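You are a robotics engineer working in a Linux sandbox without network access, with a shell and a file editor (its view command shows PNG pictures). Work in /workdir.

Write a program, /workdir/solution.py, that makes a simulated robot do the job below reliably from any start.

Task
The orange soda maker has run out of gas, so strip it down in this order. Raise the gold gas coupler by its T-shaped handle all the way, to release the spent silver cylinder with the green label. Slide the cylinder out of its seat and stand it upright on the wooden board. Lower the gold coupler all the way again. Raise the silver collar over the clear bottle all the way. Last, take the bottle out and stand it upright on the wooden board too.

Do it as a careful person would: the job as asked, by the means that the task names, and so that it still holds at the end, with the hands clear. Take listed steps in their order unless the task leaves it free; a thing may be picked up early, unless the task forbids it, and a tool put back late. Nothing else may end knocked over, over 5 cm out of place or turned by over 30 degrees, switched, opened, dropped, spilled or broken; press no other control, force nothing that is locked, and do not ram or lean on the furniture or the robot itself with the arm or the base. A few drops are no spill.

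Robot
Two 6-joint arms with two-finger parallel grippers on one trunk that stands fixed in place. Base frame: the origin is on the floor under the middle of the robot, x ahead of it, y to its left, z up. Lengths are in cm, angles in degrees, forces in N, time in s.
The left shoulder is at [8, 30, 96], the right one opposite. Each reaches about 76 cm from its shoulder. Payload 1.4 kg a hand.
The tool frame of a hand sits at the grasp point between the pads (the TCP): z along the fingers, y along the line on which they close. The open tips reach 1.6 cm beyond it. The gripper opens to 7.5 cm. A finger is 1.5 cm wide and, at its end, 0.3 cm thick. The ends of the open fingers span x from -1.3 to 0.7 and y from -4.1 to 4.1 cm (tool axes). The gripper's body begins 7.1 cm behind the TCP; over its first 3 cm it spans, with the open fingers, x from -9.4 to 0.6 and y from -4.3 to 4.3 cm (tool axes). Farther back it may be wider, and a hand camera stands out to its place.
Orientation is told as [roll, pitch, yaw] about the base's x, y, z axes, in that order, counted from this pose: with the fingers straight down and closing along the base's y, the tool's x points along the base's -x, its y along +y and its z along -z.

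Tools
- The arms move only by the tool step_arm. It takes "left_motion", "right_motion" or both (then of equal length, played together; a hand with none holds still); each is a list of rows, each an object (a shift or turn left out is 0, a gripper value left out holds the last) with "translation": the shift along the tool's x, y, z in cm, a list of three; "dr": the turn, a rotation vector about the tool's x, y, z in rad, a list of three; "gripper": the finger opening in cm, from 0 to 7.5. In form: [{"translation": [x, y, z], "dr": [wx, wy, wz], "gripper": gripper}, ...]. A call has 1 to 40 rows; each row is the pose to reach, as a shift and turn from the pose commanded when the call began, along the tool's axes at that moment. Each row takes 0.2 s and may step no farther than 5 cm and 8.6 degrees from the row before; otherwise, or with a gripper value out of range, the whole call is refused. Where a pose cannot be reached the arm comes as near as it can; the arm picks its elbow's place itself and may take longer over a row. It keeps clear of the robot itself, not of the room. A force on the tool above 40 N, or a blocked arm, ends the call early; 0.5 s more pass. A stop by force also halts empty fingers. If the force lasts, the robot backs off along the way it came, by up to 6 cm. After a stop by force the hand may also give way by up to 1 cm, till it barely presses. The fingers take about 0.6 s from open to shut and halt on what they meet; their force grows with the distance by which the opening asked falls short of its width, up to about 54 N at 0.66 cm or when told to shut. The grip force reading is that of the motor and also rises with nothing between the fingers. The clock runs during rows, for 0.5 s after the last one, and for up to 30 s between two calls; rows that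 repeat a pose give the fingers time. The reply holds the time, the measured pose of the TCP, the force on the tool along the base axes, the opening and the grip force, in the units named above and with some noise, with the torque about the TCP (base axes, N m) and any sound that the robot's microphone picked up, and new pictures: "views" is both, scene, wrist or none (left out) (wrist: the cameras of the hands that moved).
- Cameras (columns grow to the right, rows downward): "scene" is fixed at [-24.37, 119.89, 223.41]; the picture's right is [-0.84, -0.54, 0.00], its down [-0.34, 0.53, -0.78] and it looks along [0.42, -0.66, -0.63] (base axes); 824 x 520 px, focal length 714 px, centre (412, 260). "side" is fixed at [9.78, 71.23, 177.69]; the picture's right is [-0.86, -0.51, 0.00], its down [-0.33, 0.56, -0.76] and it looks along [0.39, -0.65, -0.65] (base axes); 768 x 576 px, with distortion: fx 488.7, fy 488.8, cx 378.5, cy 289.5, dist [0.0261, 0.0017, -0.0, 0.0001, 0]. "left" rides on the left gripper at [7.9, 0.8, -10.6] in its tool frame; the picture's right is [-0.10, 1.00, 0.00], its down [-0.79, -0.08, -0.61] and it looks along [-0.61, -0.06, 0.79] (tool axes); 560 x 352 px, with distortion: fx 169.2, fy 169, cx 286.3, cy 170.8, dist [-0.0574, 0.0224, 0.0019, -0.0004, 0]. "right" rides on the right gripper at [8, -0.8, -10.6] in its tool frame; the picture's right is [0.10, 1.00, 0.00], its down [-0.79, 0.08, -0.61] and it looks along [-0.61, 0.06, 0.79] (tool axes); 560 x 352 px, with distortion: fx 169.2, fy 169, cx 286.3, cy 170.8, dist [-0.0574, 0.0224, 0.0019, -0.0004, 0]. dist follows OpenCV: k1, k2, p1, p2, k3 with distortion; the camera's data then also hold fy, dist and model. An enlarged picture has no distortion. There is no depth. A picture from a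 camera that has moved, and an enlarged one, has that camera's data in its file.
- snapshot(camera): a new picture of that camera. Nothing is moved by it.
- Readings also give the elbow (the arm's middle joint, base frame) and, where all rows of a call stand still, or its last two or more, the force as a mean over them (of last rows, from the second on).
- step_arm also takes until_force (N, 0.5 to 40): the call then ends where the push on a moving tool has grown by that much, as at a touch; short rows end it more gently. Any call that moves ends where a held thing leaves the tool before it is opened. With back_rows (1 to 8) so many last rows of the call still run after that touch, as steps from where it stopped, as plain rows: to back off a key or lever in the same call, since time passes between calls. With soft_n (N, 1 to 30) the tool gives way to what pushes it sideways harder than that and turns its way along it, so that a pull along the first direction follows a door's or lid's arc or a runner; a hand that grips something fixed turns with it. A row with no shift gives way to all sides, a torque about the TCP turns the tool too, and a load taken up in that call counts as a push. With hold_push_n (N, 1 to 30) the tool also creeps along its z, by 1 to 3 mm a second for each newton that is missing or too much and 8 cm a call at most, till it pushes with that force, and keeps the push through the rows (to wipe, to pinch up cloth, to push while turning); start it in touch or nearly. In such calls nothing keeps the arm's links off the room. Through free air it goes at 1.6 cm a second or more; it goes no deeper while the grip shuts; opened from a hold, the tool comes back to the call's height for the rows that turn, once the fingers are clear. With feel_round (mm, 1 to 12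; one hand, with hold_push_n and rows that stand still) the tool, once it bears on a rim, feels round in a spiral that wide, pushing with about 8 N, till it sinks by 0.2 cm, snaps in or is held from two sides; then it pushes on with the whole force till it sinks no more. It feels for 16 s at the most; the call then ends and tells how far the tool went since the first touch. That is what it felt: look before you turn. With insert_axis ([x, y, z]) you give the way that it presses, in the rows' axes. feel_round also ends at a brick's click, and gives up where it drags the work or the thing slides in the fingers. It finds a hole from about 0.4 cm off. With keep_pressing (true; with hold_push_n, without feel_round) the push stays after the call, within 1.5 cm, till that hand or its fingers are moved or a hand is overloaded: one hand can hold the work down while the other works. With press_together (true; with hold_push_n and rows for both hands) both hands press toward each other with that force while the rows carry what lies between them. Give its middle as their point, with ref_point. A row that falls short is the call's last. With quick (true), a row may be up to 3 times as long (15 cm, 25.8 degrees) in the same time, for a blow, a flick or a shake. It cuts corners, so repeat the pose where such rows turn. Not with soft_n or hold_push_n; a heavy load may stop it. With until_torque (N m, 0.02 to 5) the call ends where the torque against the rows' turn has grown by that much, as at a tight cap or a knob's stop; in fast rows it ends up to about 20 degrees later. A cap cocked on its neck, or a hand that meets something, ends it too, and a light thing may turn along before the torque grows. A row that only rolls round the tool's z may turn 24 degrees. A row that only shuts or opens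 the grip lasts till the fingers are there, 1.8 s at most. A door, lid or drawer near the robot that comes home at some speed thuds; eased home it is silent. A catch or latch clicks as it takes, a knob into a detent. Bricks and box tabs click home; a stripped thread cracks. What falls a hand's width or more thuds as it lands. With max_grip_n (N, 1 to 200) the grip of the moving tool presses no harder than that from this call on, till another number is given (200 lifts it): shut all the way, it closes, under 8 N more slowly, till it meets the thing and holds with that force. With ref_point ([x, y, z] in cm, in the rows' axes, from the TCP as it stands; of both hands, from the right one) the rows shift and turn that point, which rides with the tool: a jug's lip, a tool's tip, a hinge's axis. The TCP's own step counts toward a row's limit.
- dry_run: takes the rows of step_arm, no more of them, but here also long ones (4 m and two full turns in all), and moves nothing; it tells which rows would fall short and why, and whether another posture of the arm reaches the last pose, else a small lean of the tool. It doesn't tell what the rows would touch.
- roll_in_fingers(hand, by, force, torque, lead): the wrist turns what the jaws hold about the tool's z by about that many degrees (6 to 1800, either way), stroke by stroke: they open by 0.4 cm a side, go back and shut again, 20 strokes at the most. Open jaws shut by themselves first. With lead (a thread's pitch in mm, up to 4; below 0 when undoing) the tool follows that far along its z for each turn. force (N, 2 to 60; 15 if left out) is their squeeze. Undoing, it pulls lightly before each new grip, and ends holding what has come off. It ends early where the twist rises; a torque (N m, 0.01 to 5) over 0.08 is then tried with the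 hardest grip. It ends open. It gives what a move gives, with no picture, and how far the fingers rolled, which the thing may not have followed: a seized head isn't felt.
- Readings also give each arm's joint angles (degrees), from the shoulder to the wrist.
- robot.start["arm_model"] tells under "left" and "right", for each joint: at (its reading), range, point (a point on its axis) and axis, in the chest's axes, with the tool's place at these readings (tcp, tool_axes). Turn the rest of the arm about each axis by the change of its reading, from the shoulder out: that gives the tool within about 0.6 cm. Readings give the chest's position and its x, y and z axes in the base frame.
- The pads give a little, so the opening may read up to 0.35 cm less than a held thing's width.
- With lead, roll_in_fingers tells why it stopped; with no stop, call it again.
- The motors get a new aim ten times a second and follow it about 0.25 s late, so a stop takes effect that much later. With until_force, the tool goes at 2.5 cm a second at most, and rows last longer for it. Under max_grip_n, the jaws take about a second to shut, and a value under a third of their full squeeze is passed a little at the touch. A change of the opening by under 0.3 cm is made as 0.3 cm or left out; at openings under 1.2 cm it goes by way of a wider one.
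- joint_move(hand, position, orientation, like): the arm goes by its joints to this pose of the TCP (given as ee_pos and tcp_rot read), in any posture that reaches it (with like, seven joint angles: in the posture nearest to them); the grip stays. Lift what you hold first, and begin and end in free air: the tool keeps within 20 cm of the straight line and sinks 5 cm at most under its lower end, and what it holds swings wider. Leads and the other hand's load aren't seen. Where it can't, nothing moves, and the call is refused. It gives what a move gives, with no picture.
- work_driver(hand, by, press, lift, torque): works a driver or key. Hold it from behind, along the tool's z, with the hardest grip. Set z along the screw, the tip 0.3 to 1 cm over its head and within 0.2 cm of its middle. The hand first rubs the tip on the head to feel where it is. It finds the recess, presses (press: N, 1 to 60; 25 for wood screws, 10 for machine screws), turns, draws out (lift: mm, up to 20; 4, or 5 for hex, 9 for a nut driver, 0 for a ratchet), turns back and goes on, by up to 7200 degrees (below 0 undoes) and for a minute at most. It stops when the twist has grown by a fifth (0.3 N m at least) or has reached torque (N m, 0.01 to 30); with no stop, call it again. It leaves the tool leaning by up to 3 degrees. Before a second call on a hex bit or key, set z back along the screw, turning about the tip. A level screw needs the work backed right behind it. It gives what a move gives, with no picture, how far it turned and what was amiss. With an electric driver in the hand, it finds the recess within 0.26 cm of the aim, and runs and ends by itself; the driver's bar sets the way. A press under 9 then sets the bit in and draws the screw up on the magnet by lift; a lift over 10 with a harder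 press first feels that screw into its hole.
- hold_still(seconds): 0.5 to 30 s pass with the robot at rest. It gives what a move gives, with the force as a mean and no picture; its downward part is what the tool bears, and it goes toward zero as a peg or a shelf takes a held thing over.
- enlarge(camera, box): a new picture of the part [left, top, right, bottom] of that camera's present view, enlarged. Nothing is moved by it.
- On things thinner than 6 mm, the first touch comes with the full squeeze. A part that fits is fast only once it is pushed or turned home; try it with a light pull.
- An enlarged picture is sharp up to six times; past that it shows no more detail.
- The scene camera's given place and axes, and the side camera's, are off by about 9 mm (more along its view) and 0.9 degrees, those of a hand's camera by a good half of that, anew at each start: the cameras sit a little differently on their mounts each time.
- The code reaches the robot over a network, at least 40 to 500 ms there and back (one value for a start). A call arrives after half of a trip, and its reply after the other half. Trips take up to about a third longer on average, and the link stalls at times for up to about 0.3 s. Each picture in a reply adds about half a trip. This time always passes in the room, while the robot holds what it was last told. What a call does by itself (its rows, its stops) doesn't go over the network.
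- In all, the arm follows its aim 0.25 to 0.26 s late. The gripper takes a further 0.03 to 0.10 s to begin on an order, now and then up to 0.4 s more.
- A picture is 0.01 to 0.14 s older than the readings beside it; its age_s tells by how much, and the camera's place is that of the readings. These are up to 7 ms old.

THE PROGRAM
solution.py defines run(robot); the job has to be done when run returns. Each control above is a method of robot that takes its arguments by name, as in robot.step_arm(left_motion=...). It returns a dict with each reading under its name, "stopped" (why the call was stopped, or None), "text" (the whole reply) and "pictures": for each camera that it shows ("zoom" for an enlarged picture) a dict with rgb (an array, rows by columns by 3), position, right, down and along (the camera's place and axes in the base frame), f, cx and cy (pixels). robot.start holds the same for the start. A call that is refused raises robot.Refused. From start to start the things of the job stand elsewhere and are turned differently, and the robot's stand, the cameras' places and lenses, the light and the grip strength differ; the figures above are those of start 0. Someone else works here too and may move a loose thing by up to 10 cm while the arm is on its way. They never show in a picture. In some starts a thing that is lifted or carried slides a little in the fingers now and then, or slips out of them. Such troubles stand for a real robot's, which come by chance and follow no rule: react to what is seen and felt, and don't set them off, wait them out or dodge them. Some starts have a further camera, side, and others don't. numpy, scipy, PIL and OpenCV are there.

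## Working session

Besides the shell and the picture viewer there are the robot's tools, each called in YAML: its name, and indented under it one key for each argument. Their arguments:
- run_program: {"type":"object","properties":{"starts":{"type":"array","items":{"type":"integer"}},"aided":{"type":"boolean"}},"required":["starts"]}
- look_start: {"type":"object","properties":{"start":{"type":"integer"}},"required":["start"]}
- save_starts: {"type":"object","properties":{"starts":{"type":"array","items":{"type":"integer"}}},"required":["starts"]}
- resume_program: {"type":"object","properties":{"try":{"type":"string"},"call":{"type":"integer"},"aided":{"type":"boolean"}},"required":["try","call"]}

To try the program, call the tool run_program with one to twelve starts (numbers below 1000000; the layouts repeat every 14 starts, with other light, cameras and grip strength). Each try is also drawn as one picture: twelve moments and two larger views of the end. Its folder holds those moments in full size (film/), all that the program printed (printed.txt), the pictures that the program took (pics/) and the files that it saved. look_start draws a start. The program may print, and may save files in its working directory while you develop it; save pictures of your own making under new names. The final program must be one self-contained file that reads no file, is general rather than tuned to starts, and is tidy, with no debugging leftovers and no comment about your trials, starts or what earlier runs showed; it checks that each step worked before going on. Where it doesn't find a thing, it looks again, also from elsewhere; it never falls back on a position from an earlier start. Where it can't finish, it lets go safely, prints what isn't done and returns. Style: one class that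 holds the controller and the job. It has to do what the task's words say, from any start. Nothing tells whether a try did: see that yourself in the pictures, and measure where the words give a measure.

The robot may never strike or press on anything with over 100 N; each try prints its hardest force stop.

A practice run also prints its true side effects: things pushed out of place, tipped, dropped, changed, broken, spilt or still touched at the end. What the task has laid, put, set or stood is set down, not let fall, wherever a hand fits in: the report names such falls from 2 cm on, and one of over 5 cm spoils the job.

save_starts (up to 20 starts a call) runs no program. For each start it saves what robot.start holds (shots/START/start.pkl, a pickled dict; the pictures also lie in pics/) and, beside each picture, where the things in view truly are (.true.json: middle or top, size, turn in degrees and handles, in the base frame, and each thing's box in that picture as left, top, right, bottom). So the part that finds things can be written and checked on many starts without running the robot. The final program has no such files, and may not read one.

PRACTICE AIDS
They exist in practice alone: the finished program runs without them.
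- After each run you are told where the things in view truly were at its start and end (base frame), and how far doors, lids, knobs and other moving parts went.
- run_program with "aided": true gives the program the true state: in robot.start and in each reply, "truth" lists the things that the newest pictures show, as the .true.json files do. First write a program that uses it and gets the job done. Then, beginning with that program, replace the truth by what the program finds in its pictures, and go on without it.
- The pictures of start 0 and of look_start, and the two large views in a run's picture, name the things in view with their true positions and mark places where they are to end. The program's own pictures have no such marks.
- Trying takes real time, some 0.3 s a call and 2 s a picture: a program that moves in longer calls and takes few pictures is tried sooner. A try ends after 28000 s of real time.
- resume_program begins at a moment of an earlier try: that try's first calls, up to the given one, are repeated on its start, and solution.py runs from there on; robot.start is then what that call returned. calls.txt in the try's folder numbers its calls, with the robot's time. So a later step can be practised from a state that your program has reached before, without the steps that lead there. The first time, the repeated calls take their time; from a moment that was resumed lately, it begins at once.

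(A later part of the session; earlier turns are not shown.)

```bash
cd /workdir && sed -n 420,680p src/2_ctl.py; cat src/dev.py; cat lg.sh
```

```text
                self.board, least = pose, quality
        return least

    def survey(self):
        """See where the machine, the board and the things that have been handled now stand."""
        self.unseen |= {name for name in self.standing if not self.seated(name)}
        board_fit, best = GOOD_FIT, {name: (self.standing[name], 0.0) for name in self.unseen}
        for views in self.lookouts():
            board_fit = self.find_board(views, board_fit)
            if board_fit == GOOD_FIT:
                continue
            for name, (foot, quality) in best.items():
                if quality < SURE:
                    found = search_standing(views, name, self.standing[name], self.ground, self.scene(name))
                    best[name] = found if found[1] > quality else (foot, quality)
            if all(quality >= SURE for _, quality in best.values()):
                break
        self.park(*self.SIDE)
        for name, (foot, quality) in best.items():
            if quality > LIKELY:
                self.standing[name] = foot
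                self.unseen.remove(name)
        if self.seated("cylinder"):
            self.standing["cylinder"] = SEAT["cylinder"]
        if board_fit == GOOD_FIT:
            raise Setback("the board is not to be seen")
        if self.unseen:
            raise Setback(f"the {min(self.unseen)} is not to be seen standing")

    # ------------------------------------------------------------ the sliders

    def grasp(self, hand, name, grip, way):
        """Go in along a way, stopping to look, and shut the fingers with a grip told from the thing."""
        self.set_fingers(hand, OPENING[name][0])
        for (distance, dip), doubt in zip(STOPS[name], (1.0, 0.4)):
            self.reach(hand, frame(self.position(name) - distance * way) @ grip @ frame(rotation=turn(Y, dip)))
            self.look_at(hand, name, doubt)
        goal = frame(self.position(name)) @ grip
        self.way_out[hand] = (OPENING[name][1], grip[:3, :3].T @ way * -11)
        self.reach(hand, frame(-4.2 * way) @ goal, pace=2.0)
        self.reach(hand, goal, slack=1.1, pace=1.0)
        if abs(self.set_fingers(hand, 0, SQUEEZE.get(name, 200)) - WIDTH[name]) > 0.5:
            raise Setback(f"the fingers missed the {name}")

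    def drive(self, hand, name, height, helper):
        """Drive the gripped slider to its stop by ever firmer strokes, and tell whether it was felt.

        The pull slants through the column's foot, and a helper holds against it.
        """
        sense, lever = (1 if height > 0 else -1), self.pose(hand)[:3, 3] - [-2.5, -2.5, 0]
        pull = sense * self.machine[:3, :3] @ (lever / lever[2])
        start, first = {each: self.read_pose(each) for each in self.SIDE}, self.raised[name]
        shares = np.array([0.25, 0.5, 0.75, 1, 1, 1, 1, 0.75, 0.5, 0.25, 0])
        force, gone, at_stop = self.effort[name], 0.0, False
        for _ in range(18):
            forces = 3 + shares * (force - 3)
            routes = {hand: [self.strained(hand, frame(sense * (gone + 1.5 * share) * Z) @ start[hand], size * pull)
                             for share, size in zip(shares, forces)]}
            if helper:
                routes[helper] = [self.strained(helper, start[helper], -size * pull - 2 * Z)
                                  for size in np.minimum(forces, 17 / self.sag(helper) - 2)]
            with suppress(Setback):
                self.steer(routes, pace=4.5, spin=8.0)
            gain = sense * (self.read_pose(hand) - start[hand])[2, 3] - gone
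            gone += gain
            at_stop = gain < 0.15 and gone > abs(height - first) - 0.6
            if at_stop or abs(self.reading[hand + "_grip_width"] - WIDTH[name]) > 0.6:
                break
            if gain > 0.5:
                self.effort[name] = force
            if gain < 1.0:
                force = min(force + 3, MOST_FORCE)
        self.raised[name] = first + sense * gone
        self.relax(*routes)
        return at_stop

    def move_slider(self, name, height):
        """Raise or lower a slider all the way by its handle, and see that it got there."""
        hand, grip, way = self.HANDLE[name]
        helper = next(other for other in self.SIDE if other != hand) if height > 0 else None
        if helper:
            self.overview(helper)
            self.grasp(helper, "column", self.COLUMN_GRASP, heading(0, 0.15))
        self.overview(hand)
        self.grasp(hand, name, grip, way)
        at_stop = self.drive(hand, name, height, helper)
        self.let_go(hand)
        if helper:
            self.let_go(helper)
            self.park(helper)
        if not at_stop or abs(self.find_slider(self.overview(hand), name) - height) > 0.7:
            raise Setback(f"the {name} stopped short")
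        self.raised[name] = height

    # ------------------------------------------------------------ the loose things

    def pick(self, hand, name, yaw, dip=0.0):
        """Grasp a standing thing."""
        self.unseen.add(name)
        self.grasp(hand, name, frame(GRASP_HEIGHT[name] * Z, hand_axes(yaw, dip)), heading(yaw, 0.12))
        pose, foot = self.pose(hand), self.standing.pop(name)
        self.held[hand] = (name, np.linalg.inv(pose) @ frame(np.r_[pose[:2, 3], foot[2]]))
        self.find_held(hand)

    def holding(self, hand, foot, yaw):
        """The hand's pose, pointing along a yaw, that has the held thing upright with its foot at a place."""
        seat = self.held[hand][1]
        own_yaw = np.degrees(np.arctan2(seat[2, 1], seat[2, 0]))
        return frame(foot, turn(Z, yaw - own_yaw)) @ np.linalg.inv(seat)

    def foot(self, hand):
        return (self.pose(hand) @ self.held[hand][1])[:3, 3]

    def yaw(self, hand):
        x, y = self.pose(hand)[:2, 2]
        return np.degrees(np.arctan2(y, x))

    def weigh(self, hand, pose):
        """Learn the held thing's weight from a move up and a move down, so that friction cancels."""
        name, misses = self.held[hand][0], []
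        for rise in (1.0, -1.0):
            goal = frame(rise * Z) @ pose
            self.hop(hand, (goal, self.weight[name], 3))
            misses.append((goal - self.pose(hand))[2, 3])
        self.weight[name] += np.mean(misses) / self.sag(hand)

    def carry(self, hand, way, place, final_yaw):
        """Take the held thing's weight, lead its foot along a way and set it down gently on a place."""
        foot, yaw, weight = self.foot(hand), self.yaw(hand), self.weight[self.held[hand][0]]
        stages = [(self.holding(hand, foot, yaw), weight - 2, 5)] if self.load(hand) < weight - 4 else []
        way = np.array([foot, *way, place + 2 * Z])
        lengths = np.linalg.norm(np.diff(way, axis=0), axis=1)
        for point, length, share in zip(way[1:], lengths, np.cumsum(lengths) / lengths.sum()):
            count = 3 + int(length * min(0.5, (23 - 3 * len(lengths)) / lengths.sum()))
            stages.append((self.holding(hand, point, yaw + share * (final_yaw - yaw)), weight, count))
        final = self.holding(hand, place, final_yaw)
        self.hop(hand, *stages, (frame(-Z) @ final, weight, 6), (final, -1.0, 6))

    def release(self, hand):
        """Right the thing that has been set down, and let go of it."""
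        self.find_held(hand)
        self.hop(hand, (self.holding(hand, self.foot(hand), self.yaw(hand)), -1.0, 3))
        self.relax(hand)
        self.standing[self.held[hand][0]] = self.ground(self.foot(hand))
        self.let_go(hand)

    def carry_to_board(self, hand, way, slant):
        """Carry the held thing onto the board, and let go once the board is seen to be under it."""
        name = self.held[hand][0]
        for _ in range(3):
            place = self.place_for(name)
            self.carry(hand, way, place, self.facing(hand, place) + slant)
            self.find_board([self.fixed_view(camera) for camera in self.sight])
            if self.on_board(name, self.foot(hand)):
                break
            way = [np.r_[self.foot(hand)[:2], BOARD_SIZE[2] + 2]]
        self.release(hand)

    def unseat_cylinder(self, hand):
        """Lean the cylinder until its valve clears the coupler, and draw it up out of its cup."""
        yaw = self.facing(hand, SEAT["cylinder"]) + 43
        self.overview(hand)
        self.pick(hand, "cylinder", yaw)
        foot, weight = self.foot(hand), self.weight["cylinder"]
        leaning = motion_of(turns(7, foot, [X])[0]) @ self.holding(hand, foot, yaw)
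        self.reach(hand, leaning, pace=0.6, spin=2.0)
        outside = self.holding(hand, OUTSIDE, self.facing(hand, OUTSIDE) + 45)
        self.hop(hand, (leaning, weight - 2, 5), (frame([0, -1.3, 7.0]) @ leaning, weight, 9),
                 (frame([-3, -7, 7.0]) @ leaning, weight, 6), (frame(2 * Z) @ outside, weight, 5),
                 (outside, weight, 3))
        self.weigh(hand, outside)
        self.find_held(hand)

    def stand_cylinder(self):
        """Bring the cylinder one stage on: by the right hand to the wayside, by the left to the board."""
        foot = self.standing["cylinder"]
        if foot[1] > WAYSIDE[1] - 5:
            self.pick("left", "cylinder", self.facing("left", foot) - 30)
            foot = self.foot("left")
            self.carry_to_board("left", [[*foot[:2], 4.5], [foot[0], max(foot[1], 20), 4.5]], -42)
            return
        if self.seated("cylinder"):
            self.unseat_cylinder("right")
        else:
            self.pick("right", "cylinder", self.facing("right", foot) + 35)
        foot = self.foot("right")
        self.carry("right", [[*foot[:2], 2.5], [WAYSIDE[0], foot[1] + 2, 2.0]], WAYSIDE, 65)
        self.release("right")

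    def stand_bottle(self):
        """Lift the bottle a little, lead it out sideways from under the collar and onto the board."""
        hand, foot = "left", self.standing["bottle"]
        self.overview(hand)
        self.pick(hand, "bottle", -10 if self.seated("bottle") else self.facing(hand, foot), dip=-12)
        foot = self.foot(hand)
        self.reach(hand, self.holding(hand, foot + 1.7 * Z, self.yaw(hand)), pace=1.0)
        self.weight["bottle"] = self.load(hand)
        way = [[min(foot[0], x), y, z] for x, y, z in ((-1.0, 11.0, 3.4), (-2.5, 17.0, 4.0)) if y > foot[1]]
        self.carry_to_board(hand, way, 0)

    # ------------------------------------------------------------ the job

    def put_down(self, hand):
        """After a setback, stand the held thing on the nearest steady place, unless it has slipped out."""
        name, foot = self.held[hand][0], self.foot(hand)
        if self.reading[hand + "_grip_width"] > WIDTH[name] - 1.0:
            lane = [[WAYSIDE[0], y, 0.0] for y in range(-20, 8)] if name == "cylinder" else []
            places = np.vstack([SEAT[name], *lane, self.board_places()])
            place = places[np.linalg.norm((places - foot)[:, :2], axis=1).argmin()]
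            with suppress(Setback):
                if np.linalg.norm((place - foot)[:2]) > 1.5:
                    self.carry(hand, [np.r_[foot[:2], max(foot[2], place[2] + 1.5)]], place, self.yaw(hand))
                self.hop(hand, (self.holding(hand, place, self.yaw(hand)), -1.0, 8))
        self.standing[name] = self.ground(self.pose(hand)[:3, 3])

    def clear_hands(self):
        """Let go of whatever the hands hold, and move them out of the way."""
        for hand in list(self.way_out):
            if hand in self.held:
                self.put_down(hand)
            self.relax(hand)
            self.let_go(hand)
        self.park(*self.SIDE)

    def open_steps(self):
        """The steps that are still to be done, in their order."""
        placed_well = {name: name in self.standing and name not in self.unseen
                       and self.on_board(name, self.standing[name]) for name in SEAT}
        if placed_well["cylinder"] and self.seated("bottle"):
            placed_well["cylinder"] = np.linalg.norm(self.standing["cylinder"] - self.place_for("cylinder")) < 7
        steps = [("raise the gas coupler", partial(self.move_slider, "coupler", TRAVEL["coupler"]),
                  self.seated("cylinder") and self.raised["coupler"] != TRAVEL["coupler"]),
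                 ("stand the cylinder on the board", self.stand_cylinder, not placed_well["cylinder"]),
                 ("lower the gas coupler", partial(self.move_slider, "coupler", 0.0),
                  self.seated("cylinder") or self.raised["coupler"] != 0),
                 ("raise the collar", partial(self.move_slider, "collar", TRAVEL["collar"]),
                  self.raised["collar"] != TRAVEL["collar"]),
                 ("stand the bottle on the board", self.stand_bottle, not placed_well["bottle"])]
        return [(words, action) for words, action, needed in steps if needed]

    def run(self):
        self.steer({hand: [frame([30, 30 * side, 100], hand_axes(0, 90)), self.park_pose(hand)]
                    for hand, side in self.SIDE.items()})
        self.parked = set(self.SIDE)
        for _ in range(self.MOST_ROUNDS):
            try:
                self.clear_hands()
                self.survey()
                steps = self.open_steps()
                if not steps:
                    print("The soda maker is stripped down.")
                    return
                steps[0][1]()
            except (Setback, self.robot.Refused) as setback:
                print("Setback:", setback)
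        with suppress(Setback, self.robot.Refused):
            self.clear_hands()
        print("Not done:", "; ".join(words for words, _ in self.open_steps()))


# ======================= development only
import pickle, time, traceback
np.set_printoptions(precision=2, suppress=True, linewidth=190)
_LOG = open('log.txt', 'w')
def log(*a, **k):
    print(*a, file=_LOG, flush=True, **k)
def ypr(R): return Rotation.from_matrix(R @ turn(Y, 90).T).as_euler('ZYX', degrees=True).round(1)
def draw(view, solids, name):
    im = np.clip(np.exp(view['log']) - 15, 0, 255); im = (255 * (im / 255) ** .7).astype(np.uint8)
    im = cv2.resize(im, None, fx=2, fy=2, interpolation=cv2.INTER_CUBIC)
    P = outline(view, solids)[0]
    if len(P):
        for u, v in (project(view, P) * 2 + .5): cv2.circle(im, (int(u * 16), int(v * 16)), 12, (0, 255, 255), -1, cv2.LINE_AA, 4)
    cv2.imwrite(name, im[:, :, ::-1], [cv2.IMWRITE_JPEG_QUALITY, 85])
_best_fit, _make_view, _search_standing, _search_board, _search_machine = best_fit, make_view, search_standing, search_board, search_machine
JOB = []
def make_view(pic): return dict(_make_view(pic), pic=pic)
def dump(kind, view, **k):
    s = JOB[0]; s.fits += 1; name = '%s%03d_%02d' % (kind, s.n, s.fits)
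    pickle.dump(dict(pic=view['pic'], pose=view['pose'], clear=view['clear'] > 0, T=dict(s.T), **k), open(name + '.pkl', 'wb'))
    return name
def best_fit(view, solids, twists, blockers=()):
    t = time.process_time(); motion, share = _best_fit(view, solids, twists, blockers)
    eye = view['pose'][:3, 3] + 13 * view['pose'][:3, 2] if view['pose'][2, 3] < 50 else np.zeros(3)
    name = dump('fit', view, solids=solids, twists=twists, blockers=blockers, motion=motion, share=share)
    log('   %s share %.2f moved' % (name, share), (apply(motion, eye) - eye).round(1), np.degrees(rotvec(motion[:3, :3])).round(1), '%.1fs' % (time.process_time() - t))
    draw(view, placed(solids, motion), name + '.jpg')
    return motion, share
def search_standing(views, n, near, ground, blockers):
    t = time.process_time(); foot, q = _search_standing(views, n, near, ground, blockers); s = JOB[0]
    for view in views: name = dump('thing', view, name=n, near=near, board=s.board, blockers=blockers, foot=foot, q=q, true=s.true_foot(n))
    log('   %s %s at' % (name, n), foot.round(1), 'q%.2f' % q, 'true', s.true_foot(n), '%.1fs' % (time.process_time() - t))
    return foot, q
def search_board(view, blockers):
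    t = time.process_time(); b, q = _search_board(view, blockers); s = JOB[0]; T = s.T.get('wooden board')
    name = dump('board', view, blockers=blockers, board=b, q=q)
    log('   %s' % name, b[:2, 3].round(1), round(np.degrees(np.arctan2(b[1, 0], b[0, 0])) % 180), 'q%.2f' % q, 'true', s.rel(T['centre'])[:2].round(1) if T else '', round((T['yaw'] - s.T['soda maker']['yaw']) % 180) if T else '', '%.1fs' % (time.process_time() - t))
    return b, q
def search_machine(view):
    t = time.process_time(); p, q = _search_machine(view)
    log('   machine', p[:3, 3].round(1), np.degrees(rotvec(p[:3, :3])).round(1), 'q%.2f' % q, '%.1fs' % (time.process_time() - t), JOB[0].tru()[:30])
    return p, q
class Spy:
    def __init__(s, robot): s.r = robot; s.n = 0; s.T = {}; s.note(robot.start)
    def note(s, r):
        t = r.get('truth')
        if t: s.T.update({x['name']: x for x in (t if isinstance(t, list) else t['things'])})
    def __getattr__(s, k):
        f = getattr(s.r, k)
        if k in ('start', 'Refused'): return f
        def g(**a):
            r = f(**a); s.n += 1; s.note(r); return r
        return g
class Dev(SodaMakerJob):
    fits = 0
    n = property(lambda s: s.robot.n); T = property(lambda s: s.robot.T)
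    def __init__(s, robot):
        JOB.append(s); super().__init__(Spy(robot))
    def rel(s, p):
        m = s.T['soda maker']; return turn(Z, 180 - m['yaw']) @ (np.array(p) - m['centre'] + 18.5 * Z)
    def true_foot(s, n):
        k, h = {'cylinder': ('gas cylinder', 13.6), 'bottle': ('soda bottle', 11.25)}[n]
        return (s.rel(s.T[k]['centre']) - h * Z).round(1) if k in s.T and 'soda maker' in s.T else None
    def tru(s):
        T = s.T
        if 'soda maker' not in T: return ''
        return '| m%st%s y%s cp %s col %s cyl%st%s bot%st%s' % (np.array(T['soda maker']['centre'])[:2].round(1), T['soda maker']['tilt'], round(T['soda maker']['yaw'] % 360 - 180), T.get('gas coupler', {}).get('now'), T.get('soda maker collar', {}).get('now'), s.true_foot('cylinder'), T.get('gas cylinder', {}).get('tilt'), s.true_foot('bottle'), T.get('soda bottle', {}).get('tilt'))
    def step(s, rows, **o):
        r = super().step(rows, **o)
        extra = [l[:250] for l in r['text'].split('\n') if not l.startswith(('time', 'left_', 'right_', 'chest', 'stopped', 'stops so', 'truth')) and 'joints allow' not in l and l.strip()]
        for hand in rows:
            P = s.pose(hand) if s.machine is not None else s.read_pose(hand); last = rows[hand][-1]
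            lag = difference(s.read_pose(hand), s.aim[hand] @ frame(last.get('translation', [0, 0, 0]), Rotation.from_rotvec(last.get('dr', [0, 0, 0])).as_matrix()))
            log('%d %.0fs %s n%d' % (s.n, r['time'], hand[0], len(rows[hand])), P[:3, 3].round(1), ypr(P[:3, :3]).round().astype(int), 'lag', lag[:3].round(1), 'F%s w%.2f' % (np.array(r[hand + '_ft_force']).round().astype(int), r[hand + '_grip_width']), ('!! %s %s' % (r['stopped'] or '', extra or '')) if r['stopped'] or extra else '', s.tru())
        return r
def _trace(name):
    f = getattr(SodaMakerJob, name)
    def g(s, *a, **k):
        if name not in ('hop', 'find_held', 'look_at', 'weigh'): log('>>', name, *[x.round(1) if isinstance(x, np.ndarray) else round(x, 1) if isinstance(x, float) else x for x in a if isinstance(x, (str, float, int)) or (isinstance(x, np.ndarray) and x.ndim == 1 and name == 'carry')], '@%d' % s.n)
        try: r = f(s, *a, **k)
        except Setback as e: log('!! setback in', name, e); raise
        if name == 'find_slider': log('   seen %.2f' % r, s.tru())
        if name == 'drive': log('   done drive', r, {k: round(v, 2) for k, v in s.raised.items()}, s.effort, s.tru())
        if name in ('release', 'pick', 'weigh', 'hop', 'put_down'): log('   done', name, {k: round(float(v), 1) for k, v in s.weight.items()} if name in ('weigh',) else '', *[s.foot(h).round(1) for h in s.held], s.tru())
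        if name == 'look_at' and a[1] != 'column': log('   target', s.position(a[1]).round(1), 'err', s.error[a[0]].round(1))
        return r
    setattr(Dev, name, g)
for _n in ('grasp', 'drive', 'pick', 'release', 'weigh', 'hop', 'carry', 'put_down', 'survey', 'look_at', 'find_slider', 'find_machine', 'find_held', 'stand_cylinder', 'stand_bottle', 'move_slider'): _trace(_n)
def run(robot):
    try: Dev(robot).run()
    except Exception: log('!!', traceback.format_exc()); print('CRASH', traceback.format_exc()[-600:])
# usage: lg.sh dir [grep pattern] [width]
grep -E "${2:-.}" $1/log.txt | grep -v '^  File\|^    [a-z~^]*[.^~(:]\|^    raise\|^    return\|Traceback' | sed 's/  */ /g; s/\[ /[/g; s/ \]/]/g; s/\. / /g; s/\.\]/]/g; s/np.float64//g; s/; the commanded pose is now the measured one//' | cut -c1-${3:-200}
```

run_program:
  starts: [3,9]
  aided: true

```text
start 3: the program ran to its end; ended at 411 s after 230 calls; force stops 2, the hardest at 40 N; side effects: none; picture: runs/025_start3/film.png
truly, at the start (base frame, cm): gas coupler middle [60.7, -17.5, 121.3], slid to -0.0 (shut 0.0, open 5.2); gas cylinder middle [63.0, -17.5, 106.2], turned 180.0 degrees; wooden board middle [62.1, 24.8, 92.1], turned -180.0 degrees; soda maker collar middle [63.0, -1.6, 116.6], slid to 4.5 (shut 0.0, open 4.5); soda bottle middle [63.0, -2.8, 103.8], turned 180.0 degrees; dish cloth middle [58.2, -53.2, 91.1], its own corners [[48.8, -43.4, 91.1], [48.3, -62.1, 91.1], [67.1, -62.7, 91.1], [67.6, -44.1, 91.1]], 100% lying open; candle drawer middle [70.4, -42.0, 76.9], slid to 0.0 (shut 0.0, open 41.0); ice drawer middle [73.0, -43.0, 95.5], slid to 0.0 (shut 0.0, open 14.0); ice button middle [67.5, -37.0, 113.0], slid to -0.0 (shut 0.0, open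 0.2); soda maker middle [63.0, -9.0, 109.5], turned 180.0 degrees; cutlery drawer middle [70.7, 23.0, 77.1], slid to 0.0 (shut 0.0, open 41.0); milk jug middle [65.3, 52.1, 96.0], turned -80.0 degrees
truly, at the end (base frame, cm): gas coupler middle [60.9, -17.6, 121.3], slid to -0.0 (shut 0.0, open 5.2); gas cylinder middle [69.8, 30.6, 106.8], turned -157.0 degrees; wooden board middle [62.1, 24.8, 92.1], turned -180.0 degrees; soda maker collar middle [63.9, -1.8, 121.1], slid to 0.01 (shut 0.0, open 4.5); soda bottle middle [57.2, 18.5, 104.4], turned 180.0 degrees
truly, parts that move: gas coupler slides from 0 (shut) to 52 (open) mm: -0 at the start, -0 to 52 on the way, -0 at the end; soda maker collar slides from 0 (shut) to 45 (open) mm: 45 at the start, 0 to 45 on the way, 0.1 at the end; candle drawer slides from 0 (shut) to 410 (open) mm: 0 at the start, 0 to 0 on the way, 0 at the end; ice drawer slides from 0 (shut) to 140 (open) mm: 0 at the start, 0 to 0 on the way, 0 at the end; ice button slides from 0 (shut) to 2 (open) mm: -0 at the start, -0 to -0 on the way, -0 at the end; cutlery drawer slides from 0 (shut) to 410 (open) mm: 0 at the start, 0 to 0 on the way, 0 at the end; fizz button slides from 0 (shut) to 2 (open) mm: -0 at the start, -0 to -0 on the way, -0 at the end; froth button slides from 0 (shut) to 2 (open) mm: -0 at the start, -0 to -0 on the way, -0 at the end
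The soda maker is stripped down.

start 9: the program ran to its end; ended at 438 s after 235 calls; force stops 0; side effects: none; picture: runs/025_start9/film.png
truly, at the start (base frame, cm): gas coupler middle [50.7, -17.5, 121.3], slid to -0.0 (shut 0.0, open 5.2); gas cylinder middle [53.0, -17.5, 106.2], turned 180.0 degrees; wooden board middle [52.9, 25.5, 92.1], turned 89.0 degrees; soda maker collar middle [53.0, -1.6, 116.6], slid to 4.5 (shut 0.0, open 4.5); soda bottle middle [53.0, -2.8, 103.8], turned 180.0 degrees; dish cloth middle [48.2, -53.2, 91.1], its own corners [[38.8, -43.4, 91.1], [38.3, -62.1, 91.1], [57.1, -62.7, 91.1], [57.6, -44.1, 91.1]], 100% lying open; cutlery drawer middle [60.7, 23.0, 77.1], slid to 0.0 (shut 0.0, open 41.0); candle drawer middle [60.4, -42.0, 76.9], slid to 0.0 (shut 0.0, open 41.0); milk jug middle [55.3, 52.1, 96.0], turned -80.0 degrees; ice drawer middle [63.0, -43.0, 95.5], slid to 0.0 (shut 0.0, open 14.0); ice button middle [57.5, -37.0, 113.0], slid to -0.0 (shut 0.0, open 0.2); soda maker middle [53.0, -9.0, 109.5], turned 180.0 degrees; wrapping drawer middle [60.7, 23.0, 61.2], slid to 0.0 (shut 0.0, open 41.0); ice maker middle [74.0, -43.0, 104.5], turned -90.0 degrees
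truly, at the end (base frame, cm): gas coupler middle [50.9, -17.6, 121.3], slid to -0.0 (shut 0.0, open 5.2); gas cylinder middle [59.1, 30.6, 106.8], turned -146.0 degrees; wooden board middle [52.9, 25.5, 92.1], turned 89.0 degrees; soda maker collar middle [53.2, -1.7, 121.1], slid to 0.01 (shut 0.0, open 4.5); soda bottle middle [46.9, 15.3, 104.4], turned 172.0 degrees; dish cloth middle [48.2, -53.2, 91.1], its own corners [[38.8, -43.4, 91.1], [38.3, -62.1, 91.1], [57.1, -62.7, 91.1], [57.6, -44.1, 91.1]], 100% lying open; milk jug middle [55.3, 52.1, 96.0], turned -80.0 degrees
truly, parts that move: gas coupler slides from 0 (shut) to 52 (open) mm: -0 at the start, -0 to 52 on the way, -0 at the end; soda maker collar slides from 0 (shut) to 45 (open) mm: 45 at the start, -0 to 45 on the way, 0.1 at the end; cutlery drawer slides from 0 (shut) to 410 (open) mm: 0 at the start, 0 to 0 on the way, 0 at the end; candle drawer slides from 0 (shut) to 410 (open) mm: 0 at the start, 0 to 0 on the way, 0 at the end; ice drawer slides from 0 (shut) to 140 (open) mm: 0 at the start, 0 to 0 on the way, 0 at the end; ice button slides from 0 (shut) to 2 (open) mm: -0 at the start, -0 to -0 on the way, -0 at the end; wrapping drawer slides from 0 (shut) to 410 (open) mm: 0 at the start, 0 to 0 on the way, 0 at the end; fizz button slides from 0 (shut) to 2 (open) mm: -0 at the start, -0 to -0 on the way, -0 at the end
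The soda maker is stripped down.
```

```bash
cd /workdir && sh lg.sh runs/025_start3 '^>>|!!|done|thing|board|target|seen' 190
```

```text
>> survey @1
>> find_machine @1
 board005_03 [-0.8 33.5] 0 q0.89 true [-0.9 33.8] 0 0.2s
 board005_04 [-0.8 33.6] 0 q0.87 true [-0.9 33.8] 0 0.2s
>> move_slider coupler 5.2 @5
>> grasp left column @8
>> grasp right coupler @24
 target [0 0 0] err [0.1 -0.5 0 -0.2 -0.1 0.9 1.3 -0.4 1.2 -0.1]
 target [0 0 0] err [0 -0.4 0 0.1 0.5 1 0.1 -0.5 1.2 0.3]
>> drive right coupler 5.2 left @35
46 89s r n19 [-5.3 -9.3 35.3] [52 5 -91] lag [0.2 0.5 2] F[-6 1 -10] w1.28 !! stopped in row 11 (right hand): the force on the tool passed its limit at 40 N (the readings are from after the 
46 89s l n19 [-3.6 -2.8 12.2] [-1 -3 0] lag [0.5 1.4 -4.2] F[-5 5 0] w5.28 !! stopped in row 11 (right hand): the force on the tool passed its limit at 40 N (the readings are from after the 
 done drive True {'coupler': (5.33), 'collar': 0.0} {'coupler': 27.0, 'collar': 6.0} | m[62.6 -9.9]t0 y-4 cp 5.2 col 4.5 cyl[-0 -8.5 1.6]t0 bot[0.1 6.2 1.7]t0
>> find_slider coupler @55
 seen 5.32 | m[62.6 -9.9]t0 y-4 cp 5.2 col 4.5 cyl[-0 -8.5 1.6]t0 bot[-0 6.2 1.5]t0
>> survey @56
 board058_14 [-2.7 34.4] 4 q0.90 true [-2.9 34.6] 4 0.2s
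 board058_15 [-2.7 34.4] 4 q0.88 true [-2.9 34.6] 4 0.2s
>> stand_cylinder @58
>> pick right cylinder 59.4 @61
>> grasp right cylinder @61
 target [0 -8.5 1.6] err [0.4 -0.3 0 0.6 1.8 1.6 -2.1 -0.4 1.2 0.9]
 target [0 -8.5 1.6] err [0.4 -0.4 0 -0.1 -0.3 1.7 1.3 -0.6 1.1 -0.7]
 done pick [0 -8.7 1.7] | m[62.6 -9.9]t0 y-4 cp 5.2 col 4.5 cyl[-0 -8.5 1.6]t0 bot[-0 6.2 1.5]t0
 done hop [-8.3 -17.2 4.7] | m[62.6 -10]t0 y-4 cp 5.2 col 4.5 cyl[-7.9 -17.4 4.6]t3 bot[-0 6.2 1.5]t0
 done hop [-8.8 -17.2 4.3] | m[62.6 -10]t0 y-4 cp 5.2 col 4.5 cyl[-8 -17.5 4.1]t4 bot[-0 6.2 1.5]t0
 done hop [-8.2 -17.4 4.1] | m[62.6 -10]t0 y-4 cp 5.2 col 4.5 cyl[-7.9 -17.4 4]t3 bot[-0 6.2 1.5]t0
 done weigh {'cylinder': 11.0, 'bottle': 2.1} [-8.2 -17.4 4.1] | m[62.6 -10]t0 y-4 cp 5.2 col 4.5 cyl[-7.9 -17.4 4]t3 bot[-0 6.2 1.5]t0
>> carry right [-10.9 7 0] 65 @85
 done hop [-10.9 6.8 0.6] | m[62.6 -10]t0 y-4 cp 5.2 col 4.5 cyl[-11 6.8 -0]t0 bot[-0 6.2 1.5]t0
>> release right @86
 done hop [-10.8 6.7 0.5] | m[62.6 -10]t0 y-4 cp 5.2 col 4.5 cyl[-11 6.8 -0]t0 bot[-0 6.2 1.5]t0
 done release | m[62.6 -10]t0 y-4 cp 5.2 col 4.5 cyl[-11 6.8 -0]t0 bot[-0 6.2 1.5]t0
>> survey @92
 board094_24 [-2.6 34.4] 4 q0.90 true [-2.9 34.7] 4 0.1s
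 board094_25 [-2.8 34.5] 4 q0.85 true [-2.9 34.7] 4 0.2s
 thing094_27 cylinder at [-10.9 6.8 0] q0.79 true [-11 6.8 -0] 0.7s
>> stand_cylinder @94
>> pick left cylinder -61.9 @94
>> grasp left cylinder @94
 target [-11.9 6.8 0] err [-0.1 -1.5 0 0.2 0.9 1.1 -1 -2.7 0.4 0.3]
 target [-11.5 6.8 0] err [-0.1 -1.5 0 0.2 0.3 1.1 -1.1 -2.8 0.4 -0.3]
 done pick [-11.6 6.8 0.3] | m[62.6 -10]t0 y-4 cp 5.2 col 4.5 cyl[-11 6.8 -0]t0 bot[-0 6.2 1.5]t0
>> carry left [4.6 40.9 2.2] -37.2 @113
 done hop [3.7 41 2.7] | m[62.6 -10]t0 y-4 cp 5.2 col 4.5 cyl[4.6 41.1 2.3]t1 bot[-0 6.2 1.5]t0
 board116_31 [-2.7 34.4] 4 q0.66 true [-2.9 34.7] 4 0.2s
 board116_32 [-2.1 27.7] 13 q0.28 true [-2.9 34.7] 4 0.1s
>> release left @116
 done hop [3.8 41 2.8] | m[62.6 -10]t0 y-4 cp 5.2 col 4.5 cyl[4.4 41 2.2]t0 bot[-0 6.2 1.5]t0
 done release | m[62.6 -10]t0 y-4 cp 5.2 col 4.5 cyl[4.4 41 2.2]t0 bot[-0 6.2 1.5]t0
>> survey @122
 board124_36 [-2.7 34.4] 4 q0.89 true [-2.9 34.7] 4 0.1s
 board124_37 [-2.8 34.5] 4 q0.84 true [-2.9 34.7] 4 0.2s
 thing124_39 cylinder at [4.7 40.7 2.2] q0.70 true [4.4 41 2.2] 0.9s
>> move_slider coupler 0.0 @124
>> grasp right coupler @127
 target [0 0 5.2] err [0.1 -0.3 0 0 0.8 1.1 -0.1 -0.5 1.2 0.4]
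 target [0 0 5.2] err [0.1 -0.2 0 0.3 1.5 1.4 -1.4 -0.5 1.6 0.9]
>> drive right coupler 0.0 @137
 done drive True {'coupler': (-0.0), 'collar': 0.0} {'coupler': 27.0, 'collar': 6.0} | m[63.2 -9.5]t0 y-3 cp -0.0 col 4.5 cyl[4.5 40.4 2.2]t0 bot[-0 6.2 1.7]t0
>> find_slider coupler @147
 seen 0.37 | m[63.2 -9.5]t0 y-3 cp -0.0 col 4.5 cyl[4.5 40.4 2.2]t0 bot[-0 6.2 1.5]t0
>> survey @148
 board150_46 [-2.7 33.9] 3 q0.90 true [-2.9 34.2] 3 0.1s
 board150_47 [-2.8 34] 3 q0.84 true [-2.9 34.2] 3 0.1s
 thing150_49 cylinder at [4.6 40 2.2] q0.71 true [4.5 40.4 2.2] 0.8s
>> move_slider collar 4.5 @150
>> grasp right column @153
>> grasp left collar @169
 target [0 0 0] err [0 -1.1 0 -0.4 -0.1 0.5 -0.3 -2.1 0.5 -0.2]
 target [0 0 0] err [-0.1 -1 0 -0.7 -1.2 0.5 1.6 -1.9 0.9 -1]
>> drive left collar 4.5 right @179
186 335s l n11 [0.3 13.8 29.8] [-66 6 90] lag [-0.4 0.5 2.5] F[-12 2 -8] w1.38 !! stopped in row 5 (left hand): the force on the tool passed its limit at 40 N (the readings are from after th
186 335s r n11 [-2.8 -1.7 12.3] [0 -3 -1] lag [-0.7 -1.5 -3.7] F[0 0 0] w5.28 !! stopped in row 5 (left hand): the force on the tool passed its limit at 40 N (the readings are from after the
 done drive True {'coupler': 0.0, 'collar': (4.66)} {'coupler': 27.0, 'collar': 15.0} | m[63.6 -9.2]t0 y-3 cp -0.0 col -0.0 cyl[4.1 40.1 2.2]t0 bot[-0 6.2 1.7]t0
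>> find_slider collar @195
 seen 4.27 | m[63.6 -9.2]t0 y-3 cp -0.0 col 0.0 cyl[4.1 40.1 2.2]t0 bot[-0 6.2 1.5]t0
>> survey @196
 board198_59 [-2.9 33.7] 3 q0.91 true [-3.3 33.9] 3 0.1s
 board198_60 [-2.9 33.7] 3 q0.84 true [-3.3 33.9] 3 0.1s
 thing198_62 cylinder at [4.6 39.9 2.2] q0.69 true [4.1 40.1 2.2] 0.8s
>> stand_bottle @198
>> pick left bottle -10 @201
>> grasp left bottle @201
 target [0 6.2 1.6] err [-0 -0.9 0 -0.2 0.7 0.7 -0.9 -2.1 0.4 0.3]
 target [0 6.3 1.6] err [0.1 -0.8 0 -0.4 -0 -0.3 -1.4 -1.8 0.7 -0.3]
 done pick [0 6.2 1.8] | m[63.6 -9.2]t0 y-3 cp -0.0 col 0.01 cyl[4.1 40.1 2.2]t0 bot[-0 6.2 1.7]t0
>> carry left [-7.4 27.4 2.2] -9.7 @219
 done hop [-7.6 27.4 2] | m[63.6 -9.2]t0 y-3 cp -0.0 col 0.01 cyl[4.1 40.1 2.2]t0 bot[-7.8 27.4 2.2]t1
 board222_67 [-2.9 33.6] 3 q0.82 true [-3.3 33.9] 3 0.1s
 board222_68 [-3 33.7] 3 q0.64 true [-3.3 33.9] 3 0.1s
>> release left @222
 done hop [-7.4 27.3 2.4] | m[63.6 -9.2]t0 y-3 cp -0.0 col 0.01 cyl[4.1 40.1 2.2]t0 bot[-7.8 27.4 2.2]t1
 done release | m[63.6 -9.2]t0 y-3 cp -0.0 col 0.01 cyl[4.1 40.1 2.2]t0 bot[-7.8 27.3 2.2]t0
>> survey @228
 board230_72 [-2.9 33.7] 3 q0.89 true [-3.3 33.9] 3 0.2s
 board230_73 [-2.9 33.7] 3 q0.83 true [-3.3 33.9] 3 0.1s
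 thing230_75 cylinder at [4.4 39.7 2.2] q0.70 true [4.1 40.1 2.2] 0.8s
 thing230_77 bottle at [-7.5 27.1 2.2] q0.88 true [-7.8 27.3 2.2] 0.5s
```

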